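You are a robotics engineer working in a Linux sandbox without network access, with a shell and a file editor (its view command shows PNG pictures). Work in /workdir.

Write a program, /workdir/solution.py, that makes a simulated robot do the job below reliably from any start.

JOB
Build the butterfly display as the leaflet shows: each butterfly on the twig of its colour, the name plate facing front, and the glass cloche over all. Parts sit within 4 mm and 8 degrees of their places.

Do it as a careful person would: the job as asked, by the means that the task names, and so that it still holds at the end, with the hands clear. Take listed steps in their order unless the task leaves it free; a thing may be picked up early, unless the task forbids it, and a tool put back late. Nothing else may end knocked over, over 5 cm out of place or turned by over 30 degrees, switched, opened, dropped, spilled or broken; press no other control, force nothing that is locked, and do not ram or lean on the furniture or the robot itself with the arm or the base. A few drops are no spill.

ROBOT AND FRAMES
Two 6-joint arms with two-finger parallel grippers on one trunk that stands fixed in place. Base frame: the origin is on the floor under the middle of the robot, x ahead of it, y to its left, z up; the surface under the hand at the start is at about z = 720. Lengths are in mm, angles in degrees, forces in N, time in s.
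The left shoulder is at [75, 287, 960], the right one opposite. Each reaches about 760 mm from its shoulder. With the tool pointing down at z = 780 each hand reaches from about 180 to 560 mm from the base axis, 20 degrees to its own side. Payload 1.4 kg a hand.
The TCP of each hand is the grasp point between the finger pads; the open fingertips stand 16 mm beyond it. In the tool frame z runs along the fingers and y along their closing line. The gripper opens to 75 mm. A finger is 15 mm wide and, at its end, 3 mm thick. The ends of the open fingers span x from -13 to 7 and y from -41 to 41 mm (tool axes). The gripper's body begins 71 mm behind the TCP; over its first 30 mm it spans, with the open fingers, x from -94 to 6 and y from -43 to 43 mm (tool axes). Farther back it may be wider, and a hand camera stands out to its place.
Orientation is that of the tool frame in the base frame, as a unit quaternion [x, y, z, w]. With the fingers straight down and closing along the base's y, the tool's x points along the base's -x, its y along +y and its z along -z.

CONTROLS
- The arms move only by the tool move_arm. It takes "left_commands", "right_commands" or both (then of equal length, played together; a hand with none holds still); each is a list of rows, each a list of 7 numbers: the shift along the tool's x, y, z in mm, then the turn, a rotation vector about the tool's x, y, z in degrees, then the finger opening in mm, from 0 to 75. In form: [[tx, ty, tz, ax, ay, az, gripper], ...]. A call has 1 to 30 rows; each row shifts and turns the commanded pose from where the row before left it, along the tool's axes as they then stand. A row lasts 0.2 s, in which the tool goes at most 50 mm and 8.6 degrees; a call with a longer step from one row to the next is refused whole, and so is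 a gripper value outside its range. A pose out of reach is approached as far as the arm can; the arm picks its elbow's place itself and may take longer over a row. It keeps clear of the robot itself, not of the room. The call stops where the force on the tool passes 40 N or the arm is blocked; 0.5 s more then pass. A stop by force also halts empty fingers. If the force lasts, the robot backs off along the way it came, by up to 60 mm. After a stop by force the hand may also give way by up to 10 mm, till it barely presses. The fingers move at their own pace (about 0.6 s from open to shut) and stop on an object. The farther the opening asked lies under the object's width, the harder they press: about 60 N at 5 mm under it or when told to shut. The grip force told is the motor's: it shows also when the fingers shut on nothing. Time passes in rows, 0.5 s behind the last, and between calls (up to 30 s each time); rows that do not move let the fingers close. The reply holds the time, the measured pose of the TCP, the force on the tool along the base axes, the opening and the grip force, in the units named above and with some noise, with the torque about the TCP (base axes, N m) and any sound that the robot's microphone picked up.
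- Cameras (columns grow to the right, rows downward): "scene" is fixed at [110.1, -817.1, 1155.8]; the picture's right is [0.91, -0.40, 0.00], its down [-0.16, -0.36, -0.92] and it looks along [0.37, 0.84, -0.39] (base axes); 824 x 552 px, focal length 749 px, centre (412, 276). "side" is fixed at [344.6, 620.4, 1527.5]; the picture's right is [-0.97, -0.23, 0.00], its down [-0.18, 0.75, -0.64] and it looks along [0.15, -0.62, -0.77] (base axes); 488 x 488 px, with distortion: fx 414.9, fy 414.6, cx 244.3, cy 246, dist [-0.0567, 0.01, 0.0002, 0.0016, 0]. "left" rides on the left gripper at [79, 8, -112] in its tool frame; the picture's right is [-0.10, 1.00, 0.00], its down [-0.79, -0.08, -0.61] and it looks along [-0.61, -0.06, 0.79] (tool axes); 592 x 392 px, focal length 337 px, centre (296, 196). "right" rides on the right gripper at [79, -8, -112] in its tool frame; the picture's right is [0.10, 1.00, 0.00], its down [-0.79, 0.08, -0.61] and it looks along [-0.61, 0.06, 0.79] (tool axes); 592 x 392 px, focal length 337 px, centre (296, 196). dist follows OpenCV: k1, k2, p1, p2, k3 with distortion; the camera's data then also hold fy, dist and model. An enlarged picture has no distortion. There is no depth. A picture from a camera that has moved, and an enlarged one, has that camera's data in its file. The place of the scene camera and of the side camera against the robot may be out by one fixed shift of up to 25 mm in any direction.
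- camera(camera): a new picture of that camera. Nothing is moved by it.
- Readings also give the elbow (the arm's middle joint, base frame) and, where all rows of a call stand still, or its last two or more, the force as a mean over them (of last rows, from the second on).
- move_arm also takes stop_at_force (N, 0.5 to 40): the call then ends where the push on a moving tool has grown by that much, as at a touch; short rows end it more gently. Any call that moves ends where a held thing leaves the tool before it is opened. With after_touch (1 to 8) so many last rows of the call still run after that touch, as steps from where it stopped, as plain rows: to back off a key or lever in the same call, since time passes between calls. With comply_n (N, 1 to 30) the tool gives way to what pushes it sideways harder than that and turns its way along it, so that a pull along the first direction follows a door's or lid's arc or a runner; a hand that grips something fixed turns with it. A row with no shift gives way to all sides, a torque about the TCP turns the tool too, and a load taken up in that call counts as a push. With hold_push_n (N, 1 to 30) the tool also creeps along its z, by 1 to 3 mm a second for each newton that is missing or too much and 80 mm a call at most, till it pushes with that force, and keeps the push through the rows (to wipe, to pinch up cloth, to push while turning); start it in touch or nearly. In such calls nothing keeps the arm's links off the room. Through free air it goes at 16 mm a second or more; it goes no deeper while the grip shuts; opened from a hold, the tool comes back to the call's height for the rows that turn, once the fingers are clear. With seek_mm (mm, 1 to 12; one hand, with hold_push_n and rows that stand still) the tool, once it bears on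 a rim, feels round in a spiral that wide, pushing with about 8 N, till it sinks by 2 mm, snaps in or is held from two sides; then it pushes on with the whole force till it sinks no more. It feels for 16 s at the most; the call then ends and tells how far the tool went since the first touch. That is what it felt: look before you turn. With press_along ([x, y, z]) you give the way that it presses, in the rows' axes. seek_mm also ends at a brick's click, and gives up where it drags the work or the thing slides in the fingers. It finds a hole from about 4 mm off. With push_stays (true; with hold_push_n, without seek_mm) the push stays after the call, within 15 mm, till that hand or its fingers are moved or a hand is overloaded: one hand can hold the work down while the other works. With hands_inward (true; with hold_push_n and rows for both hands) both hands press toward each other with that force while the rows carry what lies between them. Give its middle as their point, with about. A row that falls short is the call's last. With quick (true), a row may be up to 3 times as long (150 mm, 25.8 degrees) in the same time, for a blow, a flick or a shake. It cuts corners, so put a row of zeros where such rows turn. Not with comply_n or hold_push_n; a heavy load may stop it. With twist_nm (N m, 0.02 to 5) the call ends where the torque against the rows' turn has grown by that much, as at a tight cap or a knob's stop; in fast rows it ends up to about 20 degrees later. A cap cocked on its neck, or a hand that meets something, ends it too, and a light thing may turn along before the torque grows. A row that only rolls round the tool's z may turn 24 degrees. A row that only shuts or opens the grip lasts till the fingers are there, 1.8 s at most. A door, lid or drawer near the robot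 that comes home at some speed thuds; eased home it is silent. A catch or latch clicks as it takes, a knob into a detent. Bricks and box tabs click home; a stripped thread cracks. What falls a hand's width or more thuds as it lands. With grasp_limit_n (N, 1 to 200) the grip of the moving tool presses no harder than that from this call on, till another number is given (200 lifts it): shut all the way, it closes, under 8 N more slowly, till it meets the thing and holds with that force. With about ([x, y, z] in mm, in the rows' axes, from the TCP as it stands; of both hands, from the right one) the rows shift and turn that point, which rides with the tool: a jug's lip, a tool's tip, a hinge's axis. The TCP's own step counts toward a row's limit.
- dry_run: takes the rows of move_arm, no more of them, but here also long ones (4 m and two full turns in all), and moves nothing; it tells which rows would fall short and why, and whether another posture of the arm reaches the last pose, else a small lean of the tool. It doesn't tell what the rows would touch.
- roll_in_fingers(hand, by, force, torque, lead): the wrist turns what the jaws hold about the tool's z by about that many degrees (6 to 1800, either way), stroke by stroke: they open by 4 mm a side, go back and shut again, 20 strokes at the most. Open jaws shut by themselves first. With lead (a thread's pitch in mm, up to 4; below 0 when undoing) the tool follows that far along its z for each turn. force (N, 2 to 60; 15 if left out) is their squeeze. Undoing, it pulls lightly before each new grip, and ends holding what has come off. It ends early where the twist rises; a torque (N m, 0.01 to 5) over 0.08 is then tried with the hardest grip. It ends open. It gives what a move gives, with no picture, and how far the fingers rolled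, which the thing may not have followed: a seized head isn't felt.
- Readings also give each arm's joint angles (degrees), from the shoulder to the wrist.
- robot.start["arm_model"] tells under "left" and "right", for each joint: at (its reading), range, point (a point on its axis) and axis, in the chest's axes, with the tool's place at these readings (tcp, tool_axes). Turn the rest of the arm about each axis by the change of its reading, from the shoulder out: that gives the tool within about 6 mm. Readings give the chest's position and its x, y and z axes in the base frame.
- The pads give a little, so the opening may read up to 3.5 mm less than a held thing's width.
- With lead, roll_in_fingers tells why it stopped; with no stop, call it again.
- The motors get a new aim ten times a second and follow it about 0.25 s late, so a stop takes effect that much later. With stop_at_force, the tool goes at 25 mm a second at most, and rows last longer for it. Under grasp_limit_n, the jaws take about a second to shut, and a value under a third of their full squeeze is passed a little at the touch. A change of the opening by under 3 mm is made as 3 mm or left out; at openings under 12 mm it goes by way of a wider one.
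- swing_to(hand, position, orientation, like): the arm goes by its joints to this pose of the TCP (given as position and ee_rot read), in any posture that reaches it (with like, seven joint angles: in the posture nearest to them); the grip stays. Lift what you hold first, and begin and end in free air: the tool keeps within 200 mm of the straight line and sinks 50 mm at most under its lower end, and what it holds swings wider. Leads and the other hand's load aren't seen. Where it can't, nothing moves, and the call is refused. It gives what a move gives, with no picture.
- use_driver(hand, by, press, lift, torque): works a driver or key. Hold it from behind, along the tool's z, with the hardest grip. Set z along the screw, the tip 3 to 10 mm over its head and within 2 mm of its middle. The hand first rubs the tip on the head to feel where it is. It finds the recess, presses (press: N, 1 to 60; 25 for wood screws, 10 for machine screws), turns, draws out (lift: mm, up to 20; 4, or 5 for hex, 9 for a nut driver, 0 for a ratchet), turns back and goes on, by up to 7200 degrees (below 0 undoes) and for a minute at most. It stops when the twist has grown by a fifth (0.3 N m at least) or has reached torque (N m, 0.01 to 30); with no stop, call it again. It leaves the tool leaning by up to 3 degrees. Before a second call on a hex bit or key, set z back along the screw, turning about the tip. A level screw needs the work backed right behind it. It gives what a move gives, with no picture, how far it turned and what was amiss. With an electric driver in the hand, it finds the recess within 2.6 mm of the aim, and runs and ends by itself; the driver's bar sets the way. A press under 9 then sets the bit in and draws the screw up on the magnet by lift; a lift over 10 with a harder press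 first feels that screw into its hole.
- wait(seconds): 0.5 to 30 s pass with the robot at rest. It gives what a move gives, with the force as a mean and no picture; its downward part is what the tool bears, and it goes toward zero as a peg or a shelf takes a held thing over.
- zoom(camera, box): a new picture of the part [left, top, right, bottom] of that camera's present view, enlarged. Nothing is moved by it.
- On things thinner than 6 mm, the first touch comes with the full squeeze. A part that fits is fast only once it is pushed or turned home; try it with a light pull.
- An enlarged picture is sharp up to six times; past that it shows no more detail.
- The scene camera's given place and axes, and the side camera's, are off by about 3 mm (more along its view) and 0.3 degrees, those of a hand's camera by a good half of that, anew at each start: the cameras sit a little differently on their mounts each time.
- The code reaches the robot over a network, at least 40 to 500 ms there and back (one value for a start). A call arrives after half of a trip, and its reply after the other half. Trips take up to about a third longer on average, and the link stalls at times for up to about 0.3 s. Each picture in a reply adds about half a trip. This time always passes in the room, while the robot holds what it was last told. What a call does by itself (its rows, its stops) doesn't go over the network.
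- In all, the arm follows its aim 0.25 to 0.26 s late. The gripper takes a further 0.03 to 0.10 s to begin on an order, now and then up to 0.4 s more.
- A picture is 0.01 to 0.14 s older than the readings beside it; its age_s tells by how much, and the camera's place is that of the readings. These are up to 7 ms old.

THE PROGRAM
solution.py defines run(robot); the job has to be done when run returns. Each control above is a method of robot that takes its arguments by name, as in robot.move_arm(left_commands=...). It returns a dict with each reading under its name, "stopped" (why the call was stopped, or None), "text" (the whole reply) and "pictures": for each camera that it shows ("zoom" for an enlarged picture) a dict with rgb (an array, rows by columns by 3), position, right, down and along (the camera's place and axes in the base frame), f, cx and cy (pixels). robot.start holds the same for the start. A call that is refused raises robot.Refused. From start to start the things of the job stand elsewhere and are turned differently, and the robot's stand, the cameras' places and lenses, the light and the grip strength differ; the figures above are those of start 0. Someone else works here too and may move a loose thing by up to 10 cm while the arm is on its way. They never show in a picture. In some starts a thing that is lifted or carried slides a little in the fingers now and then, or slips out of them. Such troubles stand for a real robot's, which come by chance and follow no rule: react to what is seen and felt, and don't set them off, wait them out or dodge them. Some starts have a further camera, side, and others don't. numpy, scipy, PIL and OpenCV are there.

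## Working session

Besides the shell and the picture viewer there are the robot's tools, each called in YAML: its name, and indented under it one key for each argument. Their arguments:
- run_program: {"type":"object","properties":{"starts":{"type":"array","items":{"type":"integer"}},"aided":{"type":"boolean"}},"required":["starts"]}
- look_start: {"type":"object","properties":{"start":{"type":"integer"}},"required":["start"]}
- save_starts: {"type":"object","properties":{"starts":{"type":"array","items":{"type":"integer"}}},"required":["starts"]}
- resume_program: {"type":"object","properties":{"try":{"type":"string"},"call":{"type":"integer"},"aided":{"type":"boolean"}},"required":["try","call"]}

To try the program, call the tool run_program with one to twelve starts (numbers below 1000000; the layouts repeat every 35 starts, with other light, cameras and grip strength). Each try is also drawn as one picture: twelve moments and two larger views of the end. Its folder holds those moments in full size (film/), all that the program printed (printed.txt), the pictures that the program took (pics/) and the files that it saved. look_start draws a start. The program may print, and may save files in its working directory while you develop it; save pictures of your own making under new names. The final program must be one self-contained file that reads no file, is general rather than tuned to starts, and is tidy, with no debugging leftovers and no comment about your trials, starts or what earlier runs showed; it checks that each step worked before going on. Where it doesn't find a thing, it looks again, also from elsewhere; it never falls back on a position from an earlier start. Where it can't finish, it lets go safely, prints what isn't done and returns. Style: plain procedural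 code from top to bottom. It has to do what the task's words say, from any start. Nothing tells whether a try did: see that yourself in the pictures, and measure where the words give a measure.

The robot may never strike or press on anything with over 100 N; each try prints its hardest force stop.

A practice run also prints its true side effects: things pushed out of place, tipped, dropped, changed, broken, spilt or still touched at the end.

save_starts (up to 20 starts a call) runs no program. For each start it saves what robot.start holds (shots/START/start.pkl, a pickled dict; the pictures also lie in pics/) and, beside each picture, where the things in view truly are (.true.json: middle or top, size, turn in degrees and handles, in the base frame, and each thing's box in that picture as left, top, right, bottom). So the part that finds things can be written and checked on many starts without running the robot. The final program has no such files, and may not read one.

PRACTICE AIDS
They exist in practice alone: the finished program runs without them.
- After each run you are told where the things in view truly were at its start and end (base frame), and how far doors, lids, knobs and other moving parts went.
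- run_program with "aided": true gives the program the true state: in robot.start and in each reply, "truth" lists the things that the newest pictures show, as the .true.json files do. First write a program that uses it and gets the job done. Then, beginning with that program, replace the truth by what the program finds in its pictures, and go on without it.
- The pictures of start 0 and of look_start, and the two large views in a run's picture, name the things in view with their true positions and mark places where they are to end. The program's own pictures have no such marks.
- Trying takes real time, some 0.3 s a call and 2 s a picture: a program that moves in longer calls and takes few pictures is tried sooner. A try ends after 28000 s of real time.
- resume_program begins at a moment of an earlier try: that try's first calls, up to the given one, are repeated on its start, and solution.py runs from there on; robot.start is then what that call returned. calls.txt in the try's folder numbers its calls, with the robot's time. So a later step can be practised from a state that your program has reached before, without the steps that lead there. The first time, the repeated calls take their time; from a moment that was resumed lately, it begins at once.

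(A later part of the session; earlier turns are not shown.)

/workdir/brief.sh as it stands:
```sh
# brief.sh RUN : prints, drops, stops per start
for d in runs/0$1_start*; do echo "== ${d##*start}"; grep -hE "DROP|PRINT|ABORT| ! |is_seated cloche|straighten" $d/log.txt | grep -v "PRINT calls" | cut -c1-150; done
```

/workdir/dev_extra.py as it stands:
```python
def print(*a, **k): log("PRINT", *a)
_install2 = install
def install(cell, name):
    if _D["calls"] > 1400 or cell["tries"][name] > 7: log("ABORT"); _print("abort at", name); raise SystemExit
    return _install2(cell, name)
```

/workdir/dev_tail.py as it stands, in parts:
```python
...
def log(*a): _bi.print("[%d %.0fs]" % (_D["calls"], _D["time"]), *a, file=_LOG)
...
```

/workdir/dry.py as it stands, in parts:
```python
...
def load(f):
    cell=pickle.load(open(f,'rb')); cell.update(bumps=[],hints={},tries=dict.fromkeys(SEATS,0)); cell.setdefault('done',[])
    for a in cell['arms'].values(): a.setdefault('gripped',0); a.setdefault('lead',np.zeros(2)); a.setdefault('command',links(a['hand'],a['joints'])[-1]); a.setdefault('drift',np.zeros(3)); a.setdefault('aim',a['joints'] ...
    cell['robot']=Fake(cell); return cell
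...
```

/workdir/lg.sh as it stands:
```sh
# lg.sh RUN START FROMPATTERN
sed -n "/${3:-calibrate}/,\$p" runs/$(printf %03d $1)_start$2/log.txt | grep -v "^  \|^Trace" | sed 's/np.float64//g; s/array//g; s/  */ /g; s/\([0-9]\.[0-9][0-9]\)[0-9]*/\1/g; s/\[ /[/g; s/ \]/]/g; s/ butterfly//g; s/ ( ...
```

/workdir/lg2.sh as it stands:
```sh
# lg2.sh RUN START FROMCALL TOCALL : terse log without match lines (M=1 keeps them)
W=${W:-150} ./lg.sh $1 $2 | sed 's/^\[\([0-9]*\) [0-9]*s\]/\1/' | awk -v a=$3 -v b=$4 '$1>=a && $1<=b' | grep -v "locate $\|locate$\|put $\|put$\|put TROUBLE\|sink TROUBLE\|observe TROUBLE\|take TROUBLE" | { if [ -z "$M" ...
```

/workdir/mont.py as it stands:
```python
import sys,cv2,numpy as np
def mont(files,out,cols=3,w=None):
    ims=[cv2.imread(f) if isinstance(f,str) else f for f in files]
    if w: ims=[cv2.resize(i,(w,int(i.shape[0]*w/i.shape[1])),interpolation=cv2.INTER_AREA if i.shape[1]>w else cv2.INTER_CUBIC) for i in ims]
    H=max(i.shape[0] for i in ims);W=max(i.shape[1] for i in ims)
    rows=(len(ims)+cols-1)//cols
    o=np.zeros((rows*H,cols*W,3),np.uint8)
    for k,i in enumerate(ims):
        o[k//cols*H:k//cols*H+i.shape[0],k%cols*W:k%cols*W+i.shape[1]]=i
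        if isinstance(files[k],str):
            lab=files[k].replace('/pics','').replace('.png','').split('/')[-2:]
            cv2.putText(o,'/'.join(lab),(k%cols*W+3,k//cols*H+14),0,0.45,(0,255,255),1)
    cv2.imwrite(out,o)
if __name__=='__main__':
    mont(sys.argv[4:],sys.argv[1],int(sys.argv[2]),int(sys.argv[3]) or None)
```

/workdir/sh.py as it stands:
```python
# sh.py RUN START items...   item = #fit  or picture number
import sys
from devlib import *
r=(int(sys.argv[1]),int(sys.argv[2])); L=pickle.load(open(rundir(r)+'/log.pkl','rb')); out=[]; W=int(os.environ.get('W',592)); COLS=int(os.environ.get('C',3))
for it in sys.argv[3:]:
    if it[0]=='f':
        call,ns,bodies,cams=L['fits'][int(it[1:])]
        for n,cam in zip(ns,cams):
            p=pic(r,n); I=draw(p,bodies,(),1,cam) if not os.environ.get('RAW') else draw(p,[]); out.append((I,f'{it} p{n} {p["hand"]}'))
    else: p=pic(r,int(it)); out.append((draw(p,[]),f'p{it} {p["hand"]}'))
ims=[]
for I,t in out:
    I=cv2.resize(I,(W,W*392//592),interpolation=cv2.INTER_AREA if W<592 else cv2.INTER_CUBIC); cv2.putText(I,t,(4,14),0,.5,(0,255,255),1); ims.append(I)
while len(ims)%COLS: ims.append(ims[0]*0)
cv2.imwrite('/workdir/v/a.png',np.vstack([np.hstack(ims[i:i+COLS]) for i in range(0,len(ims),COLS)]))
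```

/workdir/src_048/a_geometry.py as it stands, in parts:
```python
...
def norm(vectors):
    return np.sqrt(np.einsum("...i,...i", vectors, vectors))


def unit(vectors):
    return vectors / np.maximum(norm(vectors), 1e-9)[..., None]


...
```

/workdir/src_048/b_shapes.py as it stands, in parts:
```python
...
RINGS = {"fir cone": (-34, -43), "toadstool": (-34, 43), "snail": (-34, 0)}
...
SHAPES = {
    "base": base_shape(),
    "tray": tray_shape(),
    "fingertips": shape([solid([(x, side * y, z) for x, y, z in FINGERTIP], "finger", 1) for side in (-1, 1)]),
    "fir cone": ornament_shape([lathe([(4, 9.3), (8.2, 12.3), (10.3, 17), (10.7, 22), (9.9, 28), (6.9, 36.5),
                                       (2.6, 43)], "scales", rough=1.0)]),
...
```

```bash
cd /workdir; ./brief.sh 50 | grep -v "cloche False" | cut -c1-130; W=150 ./lg2.sh 50 357 90 190
```

```text
== 350
[382 548s] PRINT white butterfly: it does not go in; trying again
[883 1214s] is_seated cloche True [ 0.8 -1.6  0.6  0.   0.   0. ] (0.0s)
[885 1220s] PRINT The display is complete.
== 353
[768 1055s] PRINT red butterfly: it does not go in; trying again
[797 1085s] PRINT red butterfly: it does not go in; trying again
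[922 1268s] is_seated cloche True [ 1.4 -0.5 -0.5  0.   0.  -0. ] (0.0s)
[924 1274s] PRINT The display is complete.
== 354
[170 311s] PRINT snail: it does not sit in the fingers as expected; trying again
[815 1265s] straighten  (27.2s)
[920 1430s] is_seated cloche True [ 0.2 -0.3 -0.3  0.  -0.   0. ] (0.0s)
[922 1436s] PRINT The display is complete.
== 357
[124 233s] PRINT fir cone: it does not go in; trying again
[148 264s] PRINT fir cone: it does not go in; trying again
[173 297s] PRINT fir cone: it does not go in; trying again
[201 333s] PRINT fir cone: it does not go in; trying again
[229 368s] PRINT fir cone: it does not go in; trying again
[248 410s] PRINT fir cone: it is no longer where it was
[260 439s]    ! right stopped in row 2 (right hand): the force on the tool passed its limit at 54 N (the readings are from after t
[261 441s]    ! right stopped in row 4 (right hand): the force on the tool passed its limit at 53 N (the readings are from after t
[263 444s]    ! right stopped in row 2 (right hand): the force on the tool passed its limit at 50 N (the readings are from after t
[265 446s]    ! right stopped in row 3 (right hand): the force on the tool passed its limit at 48 N (the readings are from after t
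[269 453s] PRINT fir cone: the fingers did not shut on it
[283 485s]    ! right stopped in row 3 (right hand): the force on the tool passed its limit at 47 N (the readings are from after t
[285 488s]    ! right stopped in row 2 (right hand): the force on the tool passed its limit at 48 N (the readings are from after t
[287 491s]    ! right stopped in row 2 (right hand): the force on the tool passed its limit at 48 N (the readings are from after t
[288 493s]    ! right stopped in row 2 (right hand): the held thing left the tool; the commanded pose is now the measured one []
[291 498s] PRINT fir cone: the fingers did not shut on it
[346 588s]    ! left None ['heard: thud']
[449 745s]    ! right stopped in row 2 (right hand): the force on the tool passed its limit at 47 N (the readings are from after t
[451 748s]    ! right stopped in row 2 (right hand): the force on the tool passed its limit at 45 N (the readings are from after t
[453 751s]    ! right stopped in row 1 (right hand): the held thing left the tool; the commanded pose is now the measured one []
[456 756s] PRINT fir cone: the fingers did not shut on it
[474 797s]    ! right stopped in row 2 (right hand): the force on the tool passed its limit at 43 N (the readings are from after t
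[477 801s]    ! right stopped in row 1 (right hand): the force on the tool passed its limit at 63 N (the readings are from after t
[478 803s] PRINT fir cone: it is not in the fingers
[490 826s] PRINT fir cone: no grip reaches both the part and its seat
[490 826s] ABORT
== 362
[887 1318s] is_seated cloche True [ 3.  -0.6 -0.5  0.   0.  -0. ] (0.0s)
[889 1326s] PRINT The display is complete.
== 363
[454 692s] PRINT green butterfly: it does not go in; trying again
[529 784s] PRINT orange butterfly: it does not go in; trying again
[935 1377s] is_seated cloche True [-0.1 -1.5  0.8  0.   0.   0. ] (0.0s)
[937 1384s] PRINT The display is complete.
92 is_seated fir cone False [-110. 331.8 -25.9 0.3 0.2 177.2]
97 take width 19.4
105 #5 base s0.97 tilt 0.0 yaw 0.0
105 fit_held #6 s0.84 d[0.4 1.9 -0.4 1.3 -1.2 -0.2]
105 off [-1.1 -0.1 21. 1.8 -1. -0.1]
108 #7 base s0.96 tilt 0.0 yaw 0.0
108 fit_held #8 s0.74 d[0.6 0.3 0.9 2.1 -2.5 -1.8]
108 off [1.9 0. 14.1 2. -2.9 -1.9]
111 #9 base s0.93 tilt 0.0 yaw 0.0
111 fit_held #10 s0.74 d[0.5 0.1 0.1 -0.1 0.6 0.1]
111 off [0.3 0.1 14. -0.1 0.7 -0.]
124 PRINT fir cone: it does not go in; trying again
126 plan fir cone merit 1 right [0 0 18] y162 p2
131 #11 base s0.96 tilt 0.0 yaw 0.0
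131 fit_held #12 s0.77 d[-1.4 -0.2 -0.9 -0.1 0.9 -0.]
131 off [-1. 1.1 19. -0. 0.8 0.]
135 #13 base s0.93 tilt 0.0 yaw 0.0
135 fit_held #14 s0.78 d[1.4 0.2 1.6 -0.1 -0.3 0.]
135 off [0.8 -0.4 14.4 0.3 -0.2 0.1]
138 #15 base s0.94 tilt 0.0 yaw 0.0
138 fit_held #16 s0.73 d[-0.3 -0.1 -0.6 0.3 -1.2 0.1]
138 off [0.3 -0.2 12.7 0.4 -1.4 0.2]
148 PRINT fir cone: it does not go in; trying again
150 plan fir cone merit 1 right [0 1 18] y162 p3
155 #17 base s0.96 tilt 0.0 yaw 0.0
155 fit_held #18 s0.78 d[-0.6 0.5 0. 0.7 2.1 0.2]
155 off [-0.2 0.5 19.8 1. 2.2 0.2]
159 #19 base s0.95 tilt 0.0 yaw 0.0
159 fit_held #20 s0.81 d[0.6 -0. 0.1 -0.3 -1.6 0.1]
159 off [-0.4 -0.3 13.4 -0.2 -1.7 0.2]
161 #21 base s0.94 tilt 0.0 yaw 0.0
161 fit_held #22 s0.77 d[-0.1 0.1 -0.1 0.4 0.2 0.1]
161 off [-0.5 -0.3 13.3 0.2 -1.4 0.4]
173 PRINT fir cone: it does not go in; trying again
175 plan fir cone merit 1 right [0 0 18] y161 p2
180 #23 base s0.97 tilt 0.0 yaw 0.0
180 fit_held #24 s0.79 d[-0.2 0.1 0.4 0. 1.2 0.1]
180 off [0.3 0.8 21.9 0.1 1.1 0.]
184 #25 base s0.92 tilt 0.0 yaw 0.0
184 fit_held #26 s0.76 d[1.2 -0.3 0.8 -0.4 -0.6 -0.1]
184 off [0.2 -0.6 13.6 -0.3 -0.4 0.2]
186 #27 base s0.94 tilt 0.0 yaw 0.0
186 fit_held #28 s0.78 d[-0.6 -0.1 -0.8 0.1 -0. 0.1]
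186 off [-0.4 -0.7 12.9 -0.2 -0.5 0.3]
```

```bash
cd /workdir && export OMP_NUM_THREADS=1 && W=150 ./lg2.sh 50 357 80 91 | tail -3; W=150 ./lg2.sh 50 357 190 300; cat mvs.py; python3 mvs.py 50 357 111 125; W=400 C=4 python3 sh.py 50 357 f6 f10 f16 f22 f9 f21
```

```text
83 is_seated fir cone False [-109.7 330.6 -25.5 0. -0. 177.1]
87 plan fir cone merit 2 right [0 0 20] y160 p0
201 PRINT fir cone: it does not go in; trying again
203 plan fir cone merit 0 right [-1 0 17] y161 p1
208 #29 base s0.96 tilt 0.0 yaw 0.0
208 fit_held #30 s0.78 d[-0.4 0.5 0.2 0.9 0.7 0.3]
208 off [-0.8 0.5 20.4 1. 0.9 0.5]
213 #31 base s0.94 tilt 0.0 yaw 0.0
213 fit_held #32 s0.69 d[0.8 -0.4 0.7 -0.6 -1.1 0.]
213 off [1.7 0.4 13.9 -0.3 -1.2 -0.1]
217 #33 base s0.95 tilt 0.0 yaw 0.0
217 fit_held #34 s0.73 d[-0.6 -0.1 -0.7 -0. 0.1 0.1]
217 off [-0.6 -0.4 12.7 -0.1 0.1 0.]
219 #35 base s0.94 tilt 0.0 yaw 0.0
219 fit_held #36 s0.75 d[-0.3 -0.1 -0.7 0.2 -0.6 -0.9]
219 off [-0.9 -0.4 11.9 0. -0.5 -0.9]
229 PRINT fir cone: it does not go in; trying again
231 plan fir cone merit -17 right [0 1 18] y162 p2 STOP [-150. -125. -36. 0. -1. 110.]
238 ===== fir cone
245 guesses fir cone [0.77 0.66 0.53 0.52 0.59] (([-99., -82., -8.]), 'tilt 97')
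245 is_seated fir cone False [-55.1 -58.1 2.9 -100.1 29.7 64.4]
245 plan fir cone merit -12 right [2 1 21] y-150 p-50
248 PRINT fir cone: it is no longer where it was
248 ===== fir cone
254 guesses fir cone [0.79 0.72 0.66 0.72 0.66] (([-95., -59., -25.]), 'tilt 93')
254 is_seated fir cone False [-48.9 -33.9 -15. -98. 42. 84.9]
254 plan fir cone merit -74 right [3 -1 22] y-10 p80 STOP [37. -406. -26. 104. 38. -104.]
258 is_seated fir cone False [-48.1 -33.9 -14.9 -97.8 42.2 84.7]
260 ! right stopped in row 2 (right hand): the force on the tool passed its limit at 54 N (the readings are from after the stop); the commanded
261 ! right stopped in row 4 (right hand): the force on the tool passed its limit at 53 N (the readings are from after the stop); the commanded
263 ! right stopped in row 2 (right hand): the force on the tool passed its limit at 50 N (the readings are from after the stop); the commanded
265 ! right stopped in row 3 (right hand): the force on the tool passed its limit at 48 N (the readings are from after the stop); the commanded
269 PRINT fir cone: the fingers did not shut on it
269 ===== fir cone
275 is_seated fir cone False [-47.7 -34.8 -16.9 -92.5 40. 80.8]
275 plan fir cone merit -86 right [3 -1 23] y170 p-90 STOP [37. -406. -26. 104. 38. -104.]
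280 is_seated fir cone False [-48.8 -35. -17.7 -92.6 39.8 81.]
283 ! right stopped in row 3 (right hand): the force on the tool passed its limit at 47 N (the readings are from after the stop); the commanded
285 ! right stopped in row 2 (right hand): the force on the tool passed its limit at 48 N (the readings are from after the stop); the commanded
287 ! right stopped in row 2 (right hand): the force on the tool passed its limit at 48 N (the readings are from after the stop); the commanded
288 ! right stopped in row 2 (right hand): the held thing left the tool; the commanded pose is now the measured one []
291 PRINT fir cone: the fingers did not shut on it
291 ===== snail
297 is_seated snail False [-41.5 482.9 -32.6 0. 0. -72.9]
# mvs.py RUN START from to : tool readings per move
exec(open('/workdir/devlib.py').read())
r=tuple(map(int,sys.argv[1:3])); a,b=map(int,sys.argv[3:5])
L=pickle.load(open(rundir(r)+'/log.pkl','rb')); ns=numbers(r); m=meta(r,[n for n in ns if n<=a][-1])
for call,h,k,rep,cmd in L['moves']:
    if a<=call<=b:
        arm=m['arms'][h]; j=joints_for(h,reading_of(rep,h)); jc=joints_for(h,cmd); T=true_tool(arm,j); Tc=true_tool(arm,jc)
        print(call,h[0],len(k[h+'_commands']),'cmd',Tc[:3,3].round(1),'at',T[:3,3].round(1),'z',T[:3,2].round(2),'lag',(jc-j).round(1),'j',j.round().astype(int),'F',np.round(rep[h+'_contact_force']).astype(int),'w',rep[h+'_width'],rep['stopped'] or '')
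112 r 3 cmd [-37.2 -43.   31.3] at [-37.  -42.4  32.6] z [ 0.07 -0.04 -1.  ] lag [-0.   0.1  0.3 -0.4 -0.2 -0.2] j [ 11  20 125  27  -2  98] F [-1 -1  1] w 19.4 
113 r 3 cmd [-34.8 -43.3  33.1] at [-35.5 -42.6  33.4] z [ 0.07 -0.05 -1.  ] lag [-0.2 -0.1  0.2 -0.5  0.  -0.2] j [ 11  20 125  28  -2  98] F [-1 -1  1] w 19.4 
114 r 4 cmd [-36.  -43.6  24.6] at [-35.5 -43.6  33. ] z [ 0.07 -0.03 -1.  ] lag [-0.1  1.1  1.1 -2.4  0.3  0.2] j [ 11  20 125  27  -1  97] F [ 0 -1  7] w 19.4 
115 r 3 cmd [-35.8 -43.9  19.6] at [-35.1 -44.2  32. ] z [ 0.07 -0.02 -1.  ] lag [ 0.2  1.7  1.3 -3.2 -0.2  0.4] j [ 10  20 125  27   0  97] F [-2  0 12] w 19.4 
116 r 5 cmd [-33.1 -42.5  36.5] at [-35.3 -43.3  34.8] z [ 0.08 -0.04 -1.  ] lag [ 0.3 -0.3 -0.  -0.3 -0.4  0.3] j [ 11  20 125  28  -1  98] F [2 0 0] w 19.4 
117 r 3 cmd [-34.5 -42.3  33.1] at [-34.  -42.6  34.2] z [ 0.08 -0.04 -1.  ] lag [ 0.1  0.   0.3 -0.4 -0.1  0.4] j [ 11  20 125  27  -2  98] F [0 0 1] w 19.4 
118 r 3 cmd [-37.1 -43.1  31.5] at [-35.8 -43.4  33.4] z [ 0.07 -0.04 -1.  ] lag [-0.1  0.2  0.4 -0.5  0.4  0.1] j [ 11  20 125  27  -1  98] F [-1  0  1] w 19.4 
119 r 3 cmd [-35.9 -43.3  32. ] at [-36.1 -43.8  33.2] z [ 0.07 -0.04 -1.  ] lag [-0.2  0.3  0.1 -0.3  0.4 -0.1] j [ 11  20 125  28  -1  98] F [-2  1  1] w 19.4 
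120 r 3 cmd [-34.7 -43.3  32.6] at [-35.3 -43.1  33.5] z [ 0.07 -0.04 -1.  ] lag [-0.3  0.3 -0.1 -0.2  0.4 -0.2] j [ 11  20 125  28  -1  98] F [-2  0  0] w 19.4 
121 r 4 cmd [-35.8 -43.9  23.9] at [-35.3 -43.2  32.6] z [ 0.07 -0.04 -1.  ] lag [-0.3  1.4  0.7 -1.9  0.4 -0.3] j [ 11  20 125  27  -1  98] F [-1 -1  7] w 19.4 
122 r 3 cmd [-35.8 -44.2  19.1] at [-35.2 -43.4  32.1] z [ 0.07 -0.04 -1.  ] lag [-0.2  2.1  0.9 -2.9  0.2 -0.1] j [ 11  20 125  27  -1  98] F [-3 -1  9] w 19.4 
123 r 5 cmd [-33.1 -42.3  36. ] at [-34.7 -42.6  34.6] z [ 0.07 -0.03 -1.  ] lag [ 0.  -0.2  0.  -0.2 -0.   0.1] j [ 11  20 125  28  -1  98] F [ 1  0 -1] w 19.4 
124 r 3 cmd [-33.1 -42.3  36. ] at [-34.7 -42.6  34.6] z [ 0.07 -0.03 -1.  ] lag [ 0.  -0.2  0.  -0.2 -0.   0.1] j [ 11  20 125  28  -1  98] F [ 1 -1 -2] w 19.4 
125 r 5 cmd [-33.2 -42.3  52. ] at [-34.8 -43.   50.3] z [ 0.08 -0.03 -1.  ] lag [ 0.1 -0.1 -0.3  0.1 -0.   0.1] j [ 11  17 124  31  -1  98] F [ 1  0 -1] w 19.4 
```

View /workdir/v/a.png

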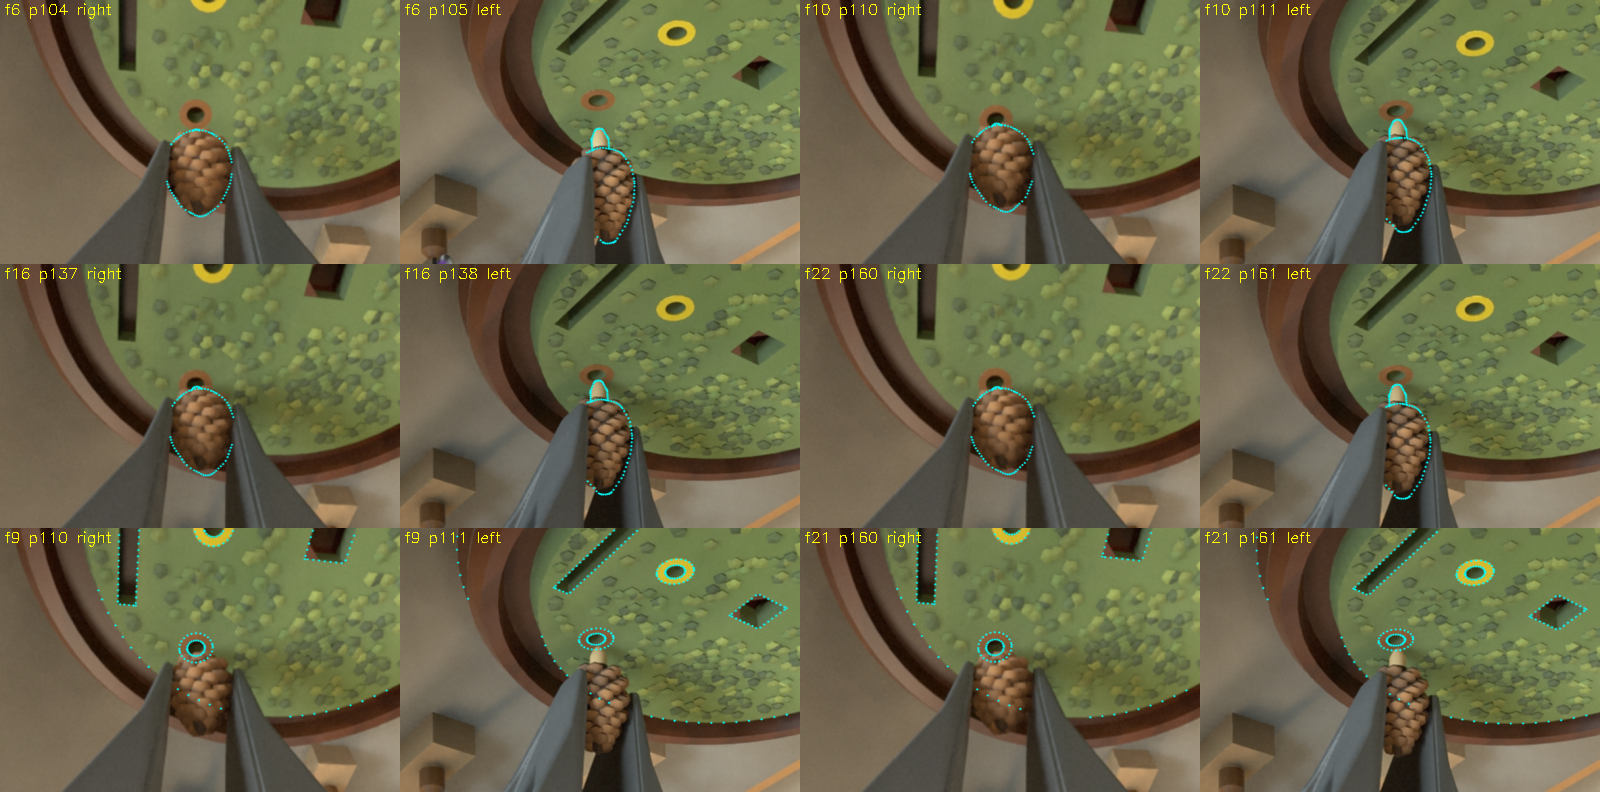

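```bash
cd /workdir && export OMP_NUM_THREADS=1 && cat src/d_motion.py; python3 mvs.py 50 357 257 269 | cut -c1-175;  python3 mvs.py 50 357 281 289 | cut -c1-175; W=400 C=4 python3 sh.py 50 357 241 245 250 254 256 258 278 280
```

```text
# ------------------------------------------------------------------ motion

REST = np.array([0.0, -8.0, 78.0, 70.0, 0.0, 0.0])
# about how many mm the hand goes for each degree of a joint
LEVERS = (8, 7, 6, 4, 3, 2)
OPEN, ARMS_APART, BLOCKED = 75.0, 30.0, 12.0


def reading_of(reply, hand):
    return frame(Rotation.from_quat(reply[hand + "_ee_rot"]).as_matrix(), reply[hand + "_position"])


def camera_of(shot):
    return frame(np.array([shot["right"], shot["down"], shot["along"]]).T, shot["position"])


def new_arm(start, hand):
    reading, shot = reading_of(start, hand), start["pictures"][hand]
    lens = inv(reading) @ camera_of(shot)
    return dict(hand=hand, command=reading, joints=joints_for(hand, reading), play=0.0,
                offsets=np.zeros(6), lead=np.zeros(2), mount=shift(0, 0, -MOSS_HEIGHT), lens=lens, camera=lens,
                f=shot["f"], centre=np.array([shot["cx"], shot["cy"]]), size=np.array(shot["rgb"].shape[1::-1]),
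                balance=255 * ROOM_RGB / shot["rgb"].mean(axis=(0, 1)), opening=OPEN, width=start[hand + "_width"],
                holds=None, held=None, drift=np.zeros(3), gripped=0.0, load=0.0,
                friction=np.zeros(6), aim=joints_for(hand, reading), watched=np.zeros(3))


def other_arm(cell, arm):
    return cell["arms"][OTHER[arm["hand"]]]


def holder_of(cell, name):
    return next((arm for arm in cell["arms"].values() if arm["holds"] == name), None)


def tool_of(arm):
    return true_tool(arm, arm["joints"])


def held_pose(arm):
    return tool_of(arm) @ arm["held"]


def command_for(arm, joints):
    """The pose to command so that the motors come to these angles against friction and load."""
    return links(arm["hand"], joints + arm["friction"] - give(arm, joints))[-1]


def set_aim(arm, joints):
    """Notes the angles that the motors are sent to, and to which side friction then holds them back."""
    friction = arm["friction"] + FRICTION_RATE * (joints - arm["aim"])
    arm.update(aim=joints, friction=np.clip(friction, -FRICTION_LAG, FRICTION_LAG))


def forget_lag(arm, share):
    """Takes a share of the arm's lag for an error in the record of what it was told."""
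    arm["aim"] = arm["aim"] + share * (arm["joints"] - arm["aim"])
    arm["command"] = command_for(arm, arm["aim"])


def send(cell, arm, poses, speed=1.0, **options):
    """Commands a run of poses in the robot's frame; tells whether the call was stopped."""
    rows = []
    for pose in poses:
        step = inv(arm["command"]) @ pose
        count = int(max(norm(step[:3, 3]) / 48, norm(turn_of(step)) / 8.3) / speed) + 1
        for index in range(count):
            row = inv(between(np.eye(4), step, index / count)) @ between(np.eye(4), step, (index + 1) / count)
            rows.append([*map(float, row[:3, 3]), *map(float, turn_of(row)), float(arm["opening"])])
        arm["command"] = pose
    fell_short = False
    for first in range(0, len(rows), 30):
        reply = cell["robot"].move_arm(**{arm["hand"] + "_commands": rows[first:first + 30]}, **options)
        for hand, each in cell["arms"].items():
            joints = joints_for(hand, reading_of(reply, hand))
            play = np.clip(each["play"] + each["joints"][0] - joints[0], -FIRST_JOINT_PLAY, FIRST_JOINT_PLAY)
            each.update(joints=joints, play=play, width=reply[hand + "_width"])
        fell_short = fell_short or "out of reach" in reply["text"]
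        if reply["stopped"]:
            break
    lag = inv(command_for(arm, arm["joints"])) @ arm["command"]
    if reply["stopped"]:
        arm.update(command=reading_of(reply, arm["hand"]), aim=arm["joints"], friction=np.zeros(6))
    elif fell_short and (norm(lag[:3, 3]) > 10 or norm(turn_of(lag)) > 2):
        forget_lag(arm, 1.0)
    return bool(reply["stopped"])


def set_fingers(cell, arm, opening, **options):
    arm["opening"] = opening
    send(cell, arm, [arm["command"]] * 2, **options)


def drive(cell, arm, joints, speed):
    """Sends the motors straight to these angles, or as near as they can go, and lets the arm come to rest."""
    if np.isnan(joints).any():
        raise Trouble("a pose is out of the %s arm's reach" % arm["hand"])
    set_aim(arm, np.clip(joints, JOINT_LOW, JOINT_HIGH))
    send(cell, arm, [command_for(arm, arm["aim"])] * 3, speed)


def lag_of(arm):
    """How far the tool stays behind its aim; a load hides that."""
    return norm((true_tool(arm, arm["aim"]) - tool_of(arm))[:3, 3]) * (not arm["load"])


def nudge(cell, arm, pose, share=1.0, speed=0.3):
    """Moves straight by a share of the way from where the tool is to a pose."""
    drive(cell, arm, arm["aim"] + share * (motor_joints(arm, pose) - arm["joints"]), speed)


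def miss_of(arm, pose):
    """The way that the tool, or the foot of a part that it holds, has to go to a pose, and the angle."""
    tool, foot = tool_of(arm), arm["held"][:3, 3] if arm["holds"] else np.zeros(3)
    return apply(pose, foot) - apply(tool, foot), norm(turn_of(inv(tool) @ pose))


def approach(cell, arm, pose, share=1.0, speed=0.17):
    """Nudges the tool toward a pose; a turn too small for the wrist to make is left out."""
    way, angle = miss_of(arm, pose)
    nudge(cell, arm, pose if angle > 0.8 else shift(way) @ tool_of(arm), share, speed)


def settle(cell, arm, pose, within=0.8, tries=5):
    """Nudges the tool until the readings put it at a pose; if something holds it up, it notes where and goes back."""
    start = arm["aim"]
    for index in range(tries):
        way, angle = miss_of(arm, pose)
        if norm(way) < within and angle < within + 0.5:
            break
        approach(cell, arm, pose, 1.0 if index == 0 else 0.8)
        if lag_of(arm) > BLOCKED:
            tips = [sheet((-7, side * arm["width"] / 2, 17), (14, 0, 0), (0, side * 6, 0), 3) for side in FINGERS]
            cell["bumps"] += [apply(tool_of(arm), tip) for tip in tips if not arm["holds"]]
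            drive(cell, arm, start, 0.3)
            raise Trouble("the %s hand met something" % arm["hand"])


def sheet(corner, across, up, spacing=14):
    """Points over a parallelogram."""
    u, v = (np.linspace(0, 1, int(norm(np.array(side)) / spacing) + 2) for side in (across, up))
    return (np.array(corner) + u[:, None, None] * np.array(across) + v[:, None] * np.array(up)).reshape(-1, 3)


BODY = np.concatenate([sheet((160, -485, 825), (0, 970, 0), (0, 0, 70)),
                       sheet((100, -485, 895), (0, 970, 0), (60, 0, 0))]
                      + [ring(radius, height, at, 16) for height in (930, 960, 990, 1020)
                         for radius, at in ((70, (0, 0)), (45, SHOULDER["left"]), (45, SHOULDER["right"]))])
LEAFLET, LEAFLET_FOOT = sheet((0, -200, TABLE), (0, 800, 0), (120, 0, 280), 20), 172.0
LIP, LIP_FOOT = sheet((-21, -500, TABLE + 6), (21, 0, 0), (0, 1100, 0), 3), -185.0


def obstacles(cell, arm, without=(), other_at=None, shove=0):
    """A cloud of points on all that this arm must not touch.

    The leaflet stands behind the tray and all parts, and the table's lip runs before them. The other arm counts
    as standing at the joint angles other_at, if they are given. Loose parts may be pushed aside by shove mm.
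    """
    things = {name: apply(pose, SHAPES[name]["cloud"]) for name, pose in cell["poses"].items()}
    foot = max([LEAFLET_FOOT] + [min(points[:, 0].max(), 250) for points in things.values()])
    front = min([LIP_FOOT] + [points[points[:, 2] < TRAY, 0].min(initial=0) for points in things.values()])
    groups = [(apply(arm["mount"], BODY), 12), (LEAFLET + (foot, 0, 0), 8 * (foot == LEAFLET_FOOT)),
              (LIP + (front - 1, 0, 0), -shove), *((points, -shove) for points in cell["bumps"])]
    margins = {"cloche": 4, **{name: -shove for name in KEY_COLOURS if name not in cell["done"]}}
    groups += [(points, margins.get(name, 0)) for name, points in things.items() if name not in without]
    if "cloche" not in things and not holder_of(cell, "cloche"):
        groups.append((sheet((-60, 180, 178), (230, 0, 0), (0, 340, 0)), 4))
    if other_at is not None:
        groups += [(apply(pose, piece["skin"][:, :3]), ARMS_APART)
                   for piece, pose in carried_pieces(other_arm(cell, arm), other_at)]
    cloud = np.concatenate([np.c_[points, np.full(len(points), margin)] for points, margin in groups])
    return cloud[np.argsort(-cloud[:, 2])].T.copy()


def carried_pieces(arm, joints):
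    pieces = arm_pieces(arm, joints, max(arm["width"], arm["opening"]))
    if arm["holds"]:
        pieces.append((SHAPES[arm["holds"]]["hull"], true_tool(arm, joints) @ arm["held"]))
    return pieces


def floor_under(points):
    on_tray = (np.abs(points[..., 0] + 16) < 152) & (np.abs(points[..., 1] - 3) < 439)
    return np.where(on_tray, TRAY - 0.5, TABLE)


def clearance(pieces, cloud, enough, floor=True):
    """The least gap between (piece, pose) pairs and a cloud or the floor, up to enough."""
    least = enough
    for piece, pose in pieces:
        corners = apply(pose, piece["corners"])
        low, high = corners.min(axis=0) - enough - ARMS_APART, corners.max(axis=0) + enough + ARMS_APART
        if floor:
            least = min(least, (corners[:, 2] - floor_under(corners)).min())
        near = cloud[:, np.searchsorted(-cloud[2], -high[2]):np.searchsorted(-cloud[2], -low[2])]
        near = near[:, (near[0] > low[0]) & (near[0] < high[0]) & (near[1] > low[1]) & (near[1] < high[1])]
        if near.size:
            local = (near[:3].T - pose[:3, 3]) @ pose[:3, :3]
            least = min(least, -(depth_in(piece, local) + near[3]).max())
    return least


def leg(start, end, spacing):
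    """Joint angles from start to end, so that no part of the hand moves farther between two."""
    return np.linspace(start, end, int(np.abs(end - start) @ LEVERS / spacing) + 2)


def raised(arm, joints, height):
    """Joint angles that have the tool straight above where these have it, or else as high by the shoulder."""
    straight = motor_joints(arm, shift(0, 0, height) @ true_tool(arm, joints))
    return straight if joint_room(straight) > -2 else joints + height * np.array([0, -0.13, 0, 0.04, 0, 0])


def route(arm, goal, cloud):
    """Corners of a clear way in joint angles, or None.

    Ways grow from both ends, first upward and then at random, until two of them can be joined.
    """
    ends = [arm["joints"], goal]
    gaps = [clearance(carried_pieces(arm, joints), cloud, 14) - 1 for joints in ends]

    def is_clear(begin, end):
        for joints in RANDOM.permutation(leg(begin, end, 14)):
            ramps = [gap + 0.02 * (np.abs(joints - near) @ LEVERS) for gap, near in zip(gaps, ends)]
            if clearance(carried_pieces(arm, joints), cloud, 14) < min(13, *ramps):
                return False
        return True

    if is_clear(*ends):
        return ends
    ways = [[[joints]] for joints in ends]
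    for index, side in itertools.product(range(1, 120), (1, 0)):
        way = ways[side][RANDOM.integers(len(ways[side])) if index > 5 else 0]
        detour = way[-1] + RANDOM.uniform() * ((REST - way[-1]) / 2 + 18 * RANDOM.normal(size=6))
        corner = np.clip(detour if index > 5 else raised(arm, way[-1], 42 * index), JOINT_LOW + 1, JOINT_HIGH - 1)
        if is_clear(way[-1], corner):
            ways[side].append(way + [corner])
            for other in ways[1 - side][:6] + ways[1 - side][6:][-3:]:
                if is_clear(corner, other[-1]):
                    return (way + [corner] + other[::-1])[::1 - 2 * side]
    return None


def stand_back(cell, arm):
    """Takes an empty hand to its resting place, if there is a way; tells whether it is there."""
    if not arm["holds"] and np.abs(arm["joints"] - REST).max() > 5:
        corners = route(arm, REST, obstacles(cell, arm, other_at=other_arm(cell, arm)["joints"]))
        if corners is not None:
            follow(cell, arm, corners)
    return np.abs(arm["joints"] - REST).max() <= 5


def try_travel(cell, arm, goal):
    """Takes the arm to these joint angles, if there is a way; the other arm makes room."""
    if joint_room(goal) < -2:
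        return False
    other = other_arm(cell, arm)
    cloud = obstacles(cell, arm, other_at=other["joints"])
    crowded = clearance(carried_pieces(arm, goal), cloud[:, cloud[3] == ARMS_APART], 30, False) < 30
    corners = None if crowded and not other["holds"] else route(arm, goal, cloud)
    if corners is None and not other["holds"]:
        stand_back(cell, other)
        corners = route(arm, goal, obstacles(cell, arm, other_at=other["joints"]))
    if corners is not None:
        follow(cell, arm, corners)
    return corners is not None


def travel(cell, arm, goal):
    if not try_travel(cell, arm, goal):
        raise Trouble("there is no clear way for the %s arm" % arm["hand"])


def follow(cell, arm, corners):
    """Goes through the corners of a way; a lag that is left at its end is taken out of the command."""
    poses, speed = [], 0.5 if arm["load"] else 0.95
    for begin, end in zip(corners, corners[1:]):
        fine = links(arm["hand"], np.linspace(begin, end, 40))[-1]
        steps = inv(fine[:-1]) @ fine[1:]
        rows = np.cumsum(np.r_[0, np.maximum(norm(steps[:, :3, 3]) / 48, norm(turn_of(steps)) / 8.3)]) / speed
        count = int(rows[-1] * 1.03) + 1
        marks = np.r_[0.4, np.arange(1, count + 1) - 0.4, count, count] / count
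        shares = np.interp(np.sort(marks) * rows[-1], rows, np.linspace(0, 1, 40))
        set_aim(arm, end)
        poses += list(command_for(arm, begin + shares[:, None] * (end - begin)))
    if send(cell, arm, poses[:-1]):
        raise Trouble("the %s arm was stopped on its way" % arm["hand"])
    if lag_of(arm) > 1.5 * BLOCKED:
        drive(cell, arm, leg(arm["joints"], corners[-2], 60)[1], 0.3)
        forget_lag(arm, lag_of(arm) > BLOCKED)
        raise Trouble("the %s arm met something" % arm["hand"])
    if lag_of(arm) > 0.5 * BLOCKED:
        forget_lag(arm, 0.5)
257 r 6 cmd [-106.7  -56.8    2.2] at [-108.   -58.2    3.3] z [ 0.39 -0.01 -0.92] lag [-0.   0.5  0.  -1.1  0.2  0.2] j [ 39  12 160 -14 -13 -88] F [-2  0  1] w 34.4 
259 r 4 cmd [-100.5  -57.3   -9.5] at [-104.8  -60.3   -0.2] z [ 0.41 -0.01 -0.91] lag [-1.   3.4 -1.  -2.6  1.5 -0. ] j [ 38  14 161 -18 -14 -88] F [-15  -1  24] w 34.0 
260 r 3 cmd [-98.2 -56.1 -16.3] at [-104.7  -61.9    1.6] z [ 0.43 -0.04 -0.9 ] lag [-2.5  5.6 -1.7 -4.3  4.3 -0.8] j [ 39  14 160 -17 -16 -88] F [ 2  0 -4] w 34.4 stopped in 
261 r 5 cmd [-99.  -57.6 -15.7] at [-104.   -64.7    1.7] z [ 0.43 -0.05 -0.9 ] lag [-1.8  5.5 -1.8 -3.8  3.9 -0.8] j [ 39  15 161 -18 -16 -88] F [-1  2  4] w 34.4 stopped in 
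262 r 4 cmd [-99.7 -59.6 -12.4] at [-103.2  -63.4   -5.3] z [ 0.42 -0.03 -0.91] lag [-0.8  2.4 -1.6 -0.5  1.6  0.2] j [ 38  17 161 -21 -15 -89] F [-18   0  26] w 34.0 
263 r 4 cmd [-96.4 -56.1 -20.2] at [-103.8  -66.3   -2.7] z [ 0.43 -0.05 -0.9 ] lag [-2.1  5.4 -2.8 -2.7  4.8 -0.4] j [ 38  16 161 -19 -16 -88] F [-1  1  2] w 34.4 stopped in 
264 r 4 cmd [-99.9 -59.3 -13.3] at [-103.   -64.8   -5.5] z [ 0.43 -0.04 -0.9 ] lag [-0.8  2.3 -1.5 -0.5  2.3 -0.1] j [ 38  17 161 -21 -15 -89] F [-18   0  26] w 34.0 
265 r 4 cmd [-96.7 -54.5 -20.9] at [-102.9  -67.1   -2.4] z [ 0.43 -0.06 -0.9 ] lag [-2.2  5.1 -2.7 -2.5  6.  -0.8] j [ 39  17 161 -20 -17 -88] F [-1  0  3] w 34.4 stopped in 
266 r 2 cmd [-102.9  -67.1   -2.4] at [-99.1 -66.9  -0.6] z [ 0.45 -0.06 -0.89] lag [ 0.2 -0.2 -0.2  1.5  0.6  0.5] j [ 38  17 161 -21 -17 -89] F [-3  1  6] w 0.0 
267 r 2 cmd [-102.9  -67.1   -2.4] at [-100.9  -65.9   -3.1] z [ 0.44 -0.05 -0.9 ] lag [ 0.2 -0.5 -0.2  1.4 -0.2  0.6] j [ 38  17 161 -21 -17 -89] F [-1  1  1] w 33.1 
268 r 5 cmd [-109.5  -66.8   11.1] at [-107.   -66.2    8.3] z [ 0.43 -0.05 -0.9 ] lag [ 0.7 -1.   0.   1.5 -0.7  0.9] j [ 39  12 161 -16 -17 -88] F [ 1  1 -2] w 33.1 
269 r 4 cmd [-123.7  -64.3   39.9] at [-121.3  -62.2   38. ] z [ 0.43 -0.04 -0.9 ] lag [ 1.2 -0.3  0.3  0.7 -1.7  1. ] j [ 43  -1 161  -2 -17 -84] F [2 1 0] w 33.1 
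281 r 4 cmd [-99.5 -63.1  -6.4] at [-104.4  -63.1   -7.1] z [ 0.34  0.2  -0.92] lag [ 0.8 -0.2 -0.2 -0.6 -1.5  0.9] j [  1  15 157 -17  13  63] F [-7 -5 11] w 35.5 
282 r 3 cmd [-96.5 -61.5  -8.4] at [-104.2  -62.9   -7.5] z [ 0.34  0.21 -0.92] lag [ 1.3  0.6 -0.6 -1.5 -1.7  0.8] j [  1  15 157 -17  14  62] F [-9 -7 16] w 35.3 
283 r 4 cmd [-90.  -59.8 -17.4] at [-105.7  -63.1   -6.4] z [ 0.33  0.22 -0.92] lag [ 2.4  4.5 -1.5 -5.3 -3.   2. ] j [  0  15 157 -16  15  62] F [-1 -2  2] w 35.7 stopped in 
284 r 4 cmd [-99.  -61.5 -15.2] at [-104.4  -62.5   -8.8] z [ 0.34  0.22 -0.91] lag [ 0.9  2.4 -1.1 -1.5 -1.2  0.6] j [  0  16 158 -18  14  62] F [-13 -10  26] w 35.3 
285 r 3 cmd [-94.  -59.5 -21.3] at [-106.1  -62.    -6.1] z [ 0.33  0.23 -0.91] lag [ 2.3  5.5 -1.7 -4.9 -3.1  1.7] j [  0  15 157 -16  15  62] F [-1 -1  3] w 35.7 stopped in 
286 r 4 cmd [-99.  -61.2 -15.1] at [-105.1  -61.6   -8.5] z [ 0.34  0.23 -0.91] lag [ 1.   2.4 -1.  -1.7 -1.6  0.6] j [  0  16 158 -18  15  62] F [-12 -11  26] w 35.3 
287 r 4 cmd [-93.5 -59.9 -21.4] at [-107.9  -59.5   -6.7] z [ 0.33  0.24 -0.91] lag [ 2.1  5.2 -1.8 -4.9 -3.9  1.4] j [  0  15 158 -17  16  62] F [-2 -2  1] w 35.7 stopped in 
288 r 2 cmd [-107.9  -59.5   -6.7] at [-102.6  -57.3   -1. ] z [ 0.35  0.26 -0.9 ] lag [ 0.3  0.8  0.1  0.5 -1.3 -0.5] j [  0  14 157 -17  17  62] F [ 1 -2  2] w 0.0 stopped i
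289 r 2 cmd [-102.6  -57.3   -1. ] at [-103.4  -57.8   -3.7] z [ 0.35  0.26 -0.9 ] lag [-0.2 -0.6 -0.1  0.5  0.5  0.3] j [  0  15 158 -18  17  62] F [ 0 -2 -1] w 33.1 
```

View /workdir/v/a.png

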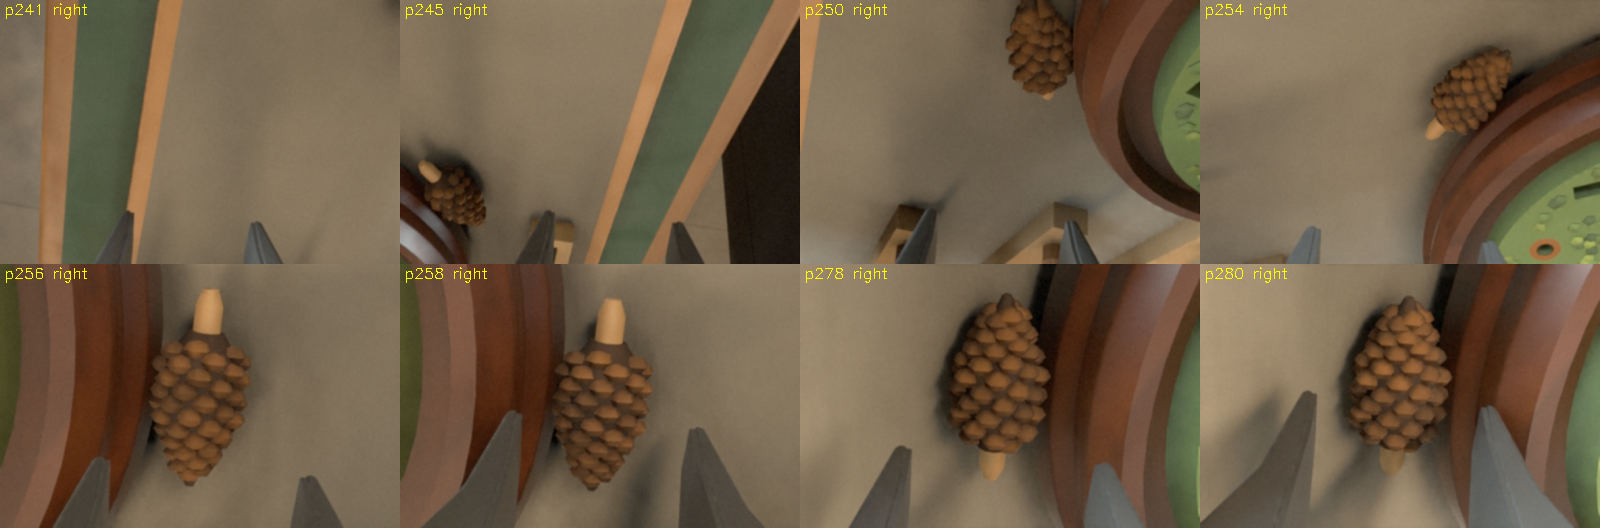

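```bash
cd /workdir && export OMP_NUM_THREADS=1 && cat > ang.py <<'E'
from devlib import *
import re
rows=[]
for d in sorted(glob.glob('runs/04[0-3589]_*')+glob.glob('runs/03[3-6]_*')+glob.glob('runs/05*_*')):
    try: L=open(d+'/log.txt').read().split('=====')[1:]; F=pickle.load(open(d+'/log.pkl','rb'))['fits']
    except: continue
    for b in L:
        name=b.split('\n')[0].strip()
        if name not in RINGS: continue
        m=re.findall(r'fit_held #(\d+)',b)
        if not m: continue
        _,ns,bod,cams=F[int(m[0])]; p=bod[0]['pose'][:3,3]; a,c=[unit(x[:3,3]-p) for x in cams[:2]]
        rows.append((np.degrees(np.arccos(a@c)),b.count('does not go in; trying'),name,d[5:8]+'/'+d[14:]))
A=np.array([r[:2] for r in rows])
for lo,hi in ((0,25),(25,35),(35,45),(45,60),(60,180)):
    s=(A[:,0]>=lo)&(A[:,0]<hi); print(lo,hi,s.sum(),'with miss',(A[s,1]>0).sum(),'misses',A[s,1].sum())
print([(round(r[0]),)+r[1:] for r in rows if r[1]])
from scipy.spatial import cKDTree
for n in ('base','tray'):
    c=SHAPES[n]['cloud']; print(n,len(c),np.percentile(cKDTree(c).query(c,2)[0][:,1],[50,90]))
E
python3 ang.py; grep -n "cloud\|skin" src/b_shapes.py | cut -c1-170; sed -n '/^def base/,/^def /p' src/b_shapes.py
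```

```text
0 25 0 with miss 0 misses 0.0
25 35 9 with miss 2 misses 9.0
35 45 16 with miss 0 misses 0.0
45 60 29 with miss 1 misses 1.0
60 180 149 with miss 6 misses 6.0
[(69, 1, 'toadstool', '036/151'), (92, 1, 'fir cone', '036/157'), (130, 1, 'snail', '036/161'), (76, 1, 'snail', '041/224'), (103, 1, 'fir cone', '042/176'), (57, 1, 'fir cone', '045/286'), (34, 4, 'fir cone', '045/287'), (131, 1, 'snail', '049/302'), (34, 5, 'fir cone', '050/357')]
base 2614 [3.06 4.7 ]
tray 2597 [3.09 5.2 ]
11:    """A convex piece with its planes and with samples of its edges and its skin.
16:    edges, skin = [], []
22:        skin.append(np.c_[spots, np.tile(normal, (len(spots), 1))])
30:    skin, corners = np.concatenate(skin), hull.points[hull.vertices]
34:                edges=np.array(edges), skin=skin[thinned(skin, spacing)])
72:    for kind, cover in (("edges", 0.1), ("skin", 0.01)):
83:    joined["cloud"] = joined["skin"][thinned(joined["skin"], 2.5 + joined["radius"] / 150), :3]
def base_shape():
    pieces = [lathe([(73.1, 0), (76, -12)], "moss", sides=90, spacing=6),
              lathe([(99.4, -23), (96.5, -8), (93, -4)], "mahogany", sides=36, spacing=4, rough=np.inf),
              lathe([(95.6, TRAY), (99.3, -30), (100, -22)], "mahogany", sides=96, spacing=6.6, rough=0.4),
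              slot(SLOT_X, 0, 0, 3, 28.5), slot(TRUNK_X, 0, 0, 6.9, 6.9)]
    for at, colour in zip(RINGS.values(), ("brown", "red", "yellow")):
        pieces += [disc(6.16, 0.15, colour, at), disc(3.27, 0.18, "hole", at)]
    return shape(pieces)


def tray_shape():
```

```bash
cd /workdir && export OMP_NUM_THREADS=1 && cat > frc.py <<'E'
import glob,pickle,numpy as np
allf=[]
for d in sorted(glob.glob('runs/04[0-3589]_*')+glob.glob('runs/03[3-6]_*')+glob.glob('runs/05*_*')):
    try: M=pickle.load(open(d+'/log.pkl','rb'))['moves']
    except: continue
    L=open(d+'/log.txt').read(); i=L.find('===== cloche'); c0=int(L[L.rfind('[',0,i)+1:].split()[0]) if i>0 else 9999
    f=[(np.linalg.norm(rep[h+'_contact_force']),call,k[h+'_commands'][0][6]) for call,h,k,rep,cmd in M if call<c0]
    allf+=[x[0] for x in f]
    big=[(round(a),b,round(o)) for a,b,o in f if a>19]
    if big: print(d[5:8]+'/'+d[14:],big[:6])
print(np.percentile(allf,[50,90,99,99.9]))
E
python3 frc.py
```

```text
050/357 [(28, 259, 35), (31, 262, 35), (31, 264, 35), (20, 282, 35), (31, 284, 35), (30, 286, 35)]
[ 1.90262976  5.3996296  10.72337622 13.29988376]
```

```bash
cd /workdir && export OMP_NUM_THREADS=1 && cat > t1.py <<'E'
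from devlib import *
for n in RINGS: print(n, SHAPES[n]['hull']['corners'][:,2].max())
mx=[]
for d in sorted(glob.glob('runs/04[0-3589]_*')+glob.glob('runs/05*_*')):
    try: M=pickle.load(open(d+'/log.pkl','rb'))['moves']
    except: continue
    L=open(d+'/log.txt').read(); i=L.find('===== cloche'); c0=int(L[L.rfind('[',0,i)+1:].split()[0]) if i>0 else 9999
    f=[np.linalg.norm(rep[h+'_contact_force']) for call,h,k,rep,cmd in M if call>=c0]
    if f: mx.append(round(max(f)))
print(mx)
E
python3 t1.py; cat build.py; ls runs/050_start357 | grep ^cp | tr '\n' ' '
```

```text
fir cone 43.0
toadstool 41.0
snail 31.0
[10, 9, 12, 12, 8, 13, 12, 13, 8, 11, 10, 11, 10, 10, 11, 10, 11, 16, 9, 11, 9, 13, 8, 8, 11, 9, 11, 9, 9, 9, 13, 15, 15, 13, 14, 16, 12, 13]
# build.py [final] [resume RUN START CALL]
import glob,sys,base64
s=''.join(open(f).read() for f in sorted(glob.glob('/workdir/src/*.py')))
if 'final' not in sys.argv:
    extra=open('/workdir/dev_extra.py').read()
    if 'resume' in sys.argv:
        r,st,c=map(int,sys.argv[sys.argv.index('resume')+1:][:3])
        f=glob.glob(f'/workdir/runs/{r:03d}_start{st}*/cp{c:04d}.pkl')[0]
        extra+=f'\nimport base64\ndef prepare(cell):\n    cell.update(_pk.loads(base64.b64decode({base64.b64encode(open(f,"rb").read())!r}))); _D["calls"]={c}; _D["cell"]=cell\n    for a in cell["arms"].values(): a.setdefault("gripped",0); a.setdefault("lead",np.zeros(2)); a.setdefault("drift",np.zeros(3)); a.setdefault("aim",joints_for(a["hand"],a["command"])); a.setdefault("friction",np.zeros(6)); a.setdefault("watched",np.zeros(3))\n'
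        extra+='def new_arm(*a): return None\n'
        extra+=f'_review = review\ndef review(cell):\n    if _D["calls"] > {c}: _review(cell)\n'
    for a in sys.argv:
        if a.startswith('until='): extra=extra.replace('if _D["calls"] > 1400','if name.startswith("%s") or _D["calls"] > 1400'%a[6:])
    s+=open('/workdir/dev_tail.py').read().replace('exec(open("/workdir/dev_extra.py").read())',extra)
open('/workdir/solution.py','w').write(s); print(len(s.split('\n')),'lines')
cp0077.pkl cp0238.pkl cp0248.pkl cp0269.pkl cp0291.pkl cp0343.pkl cp0392.pkl cp0436.pkl cp0456.pkl cp0478.pkl 
```

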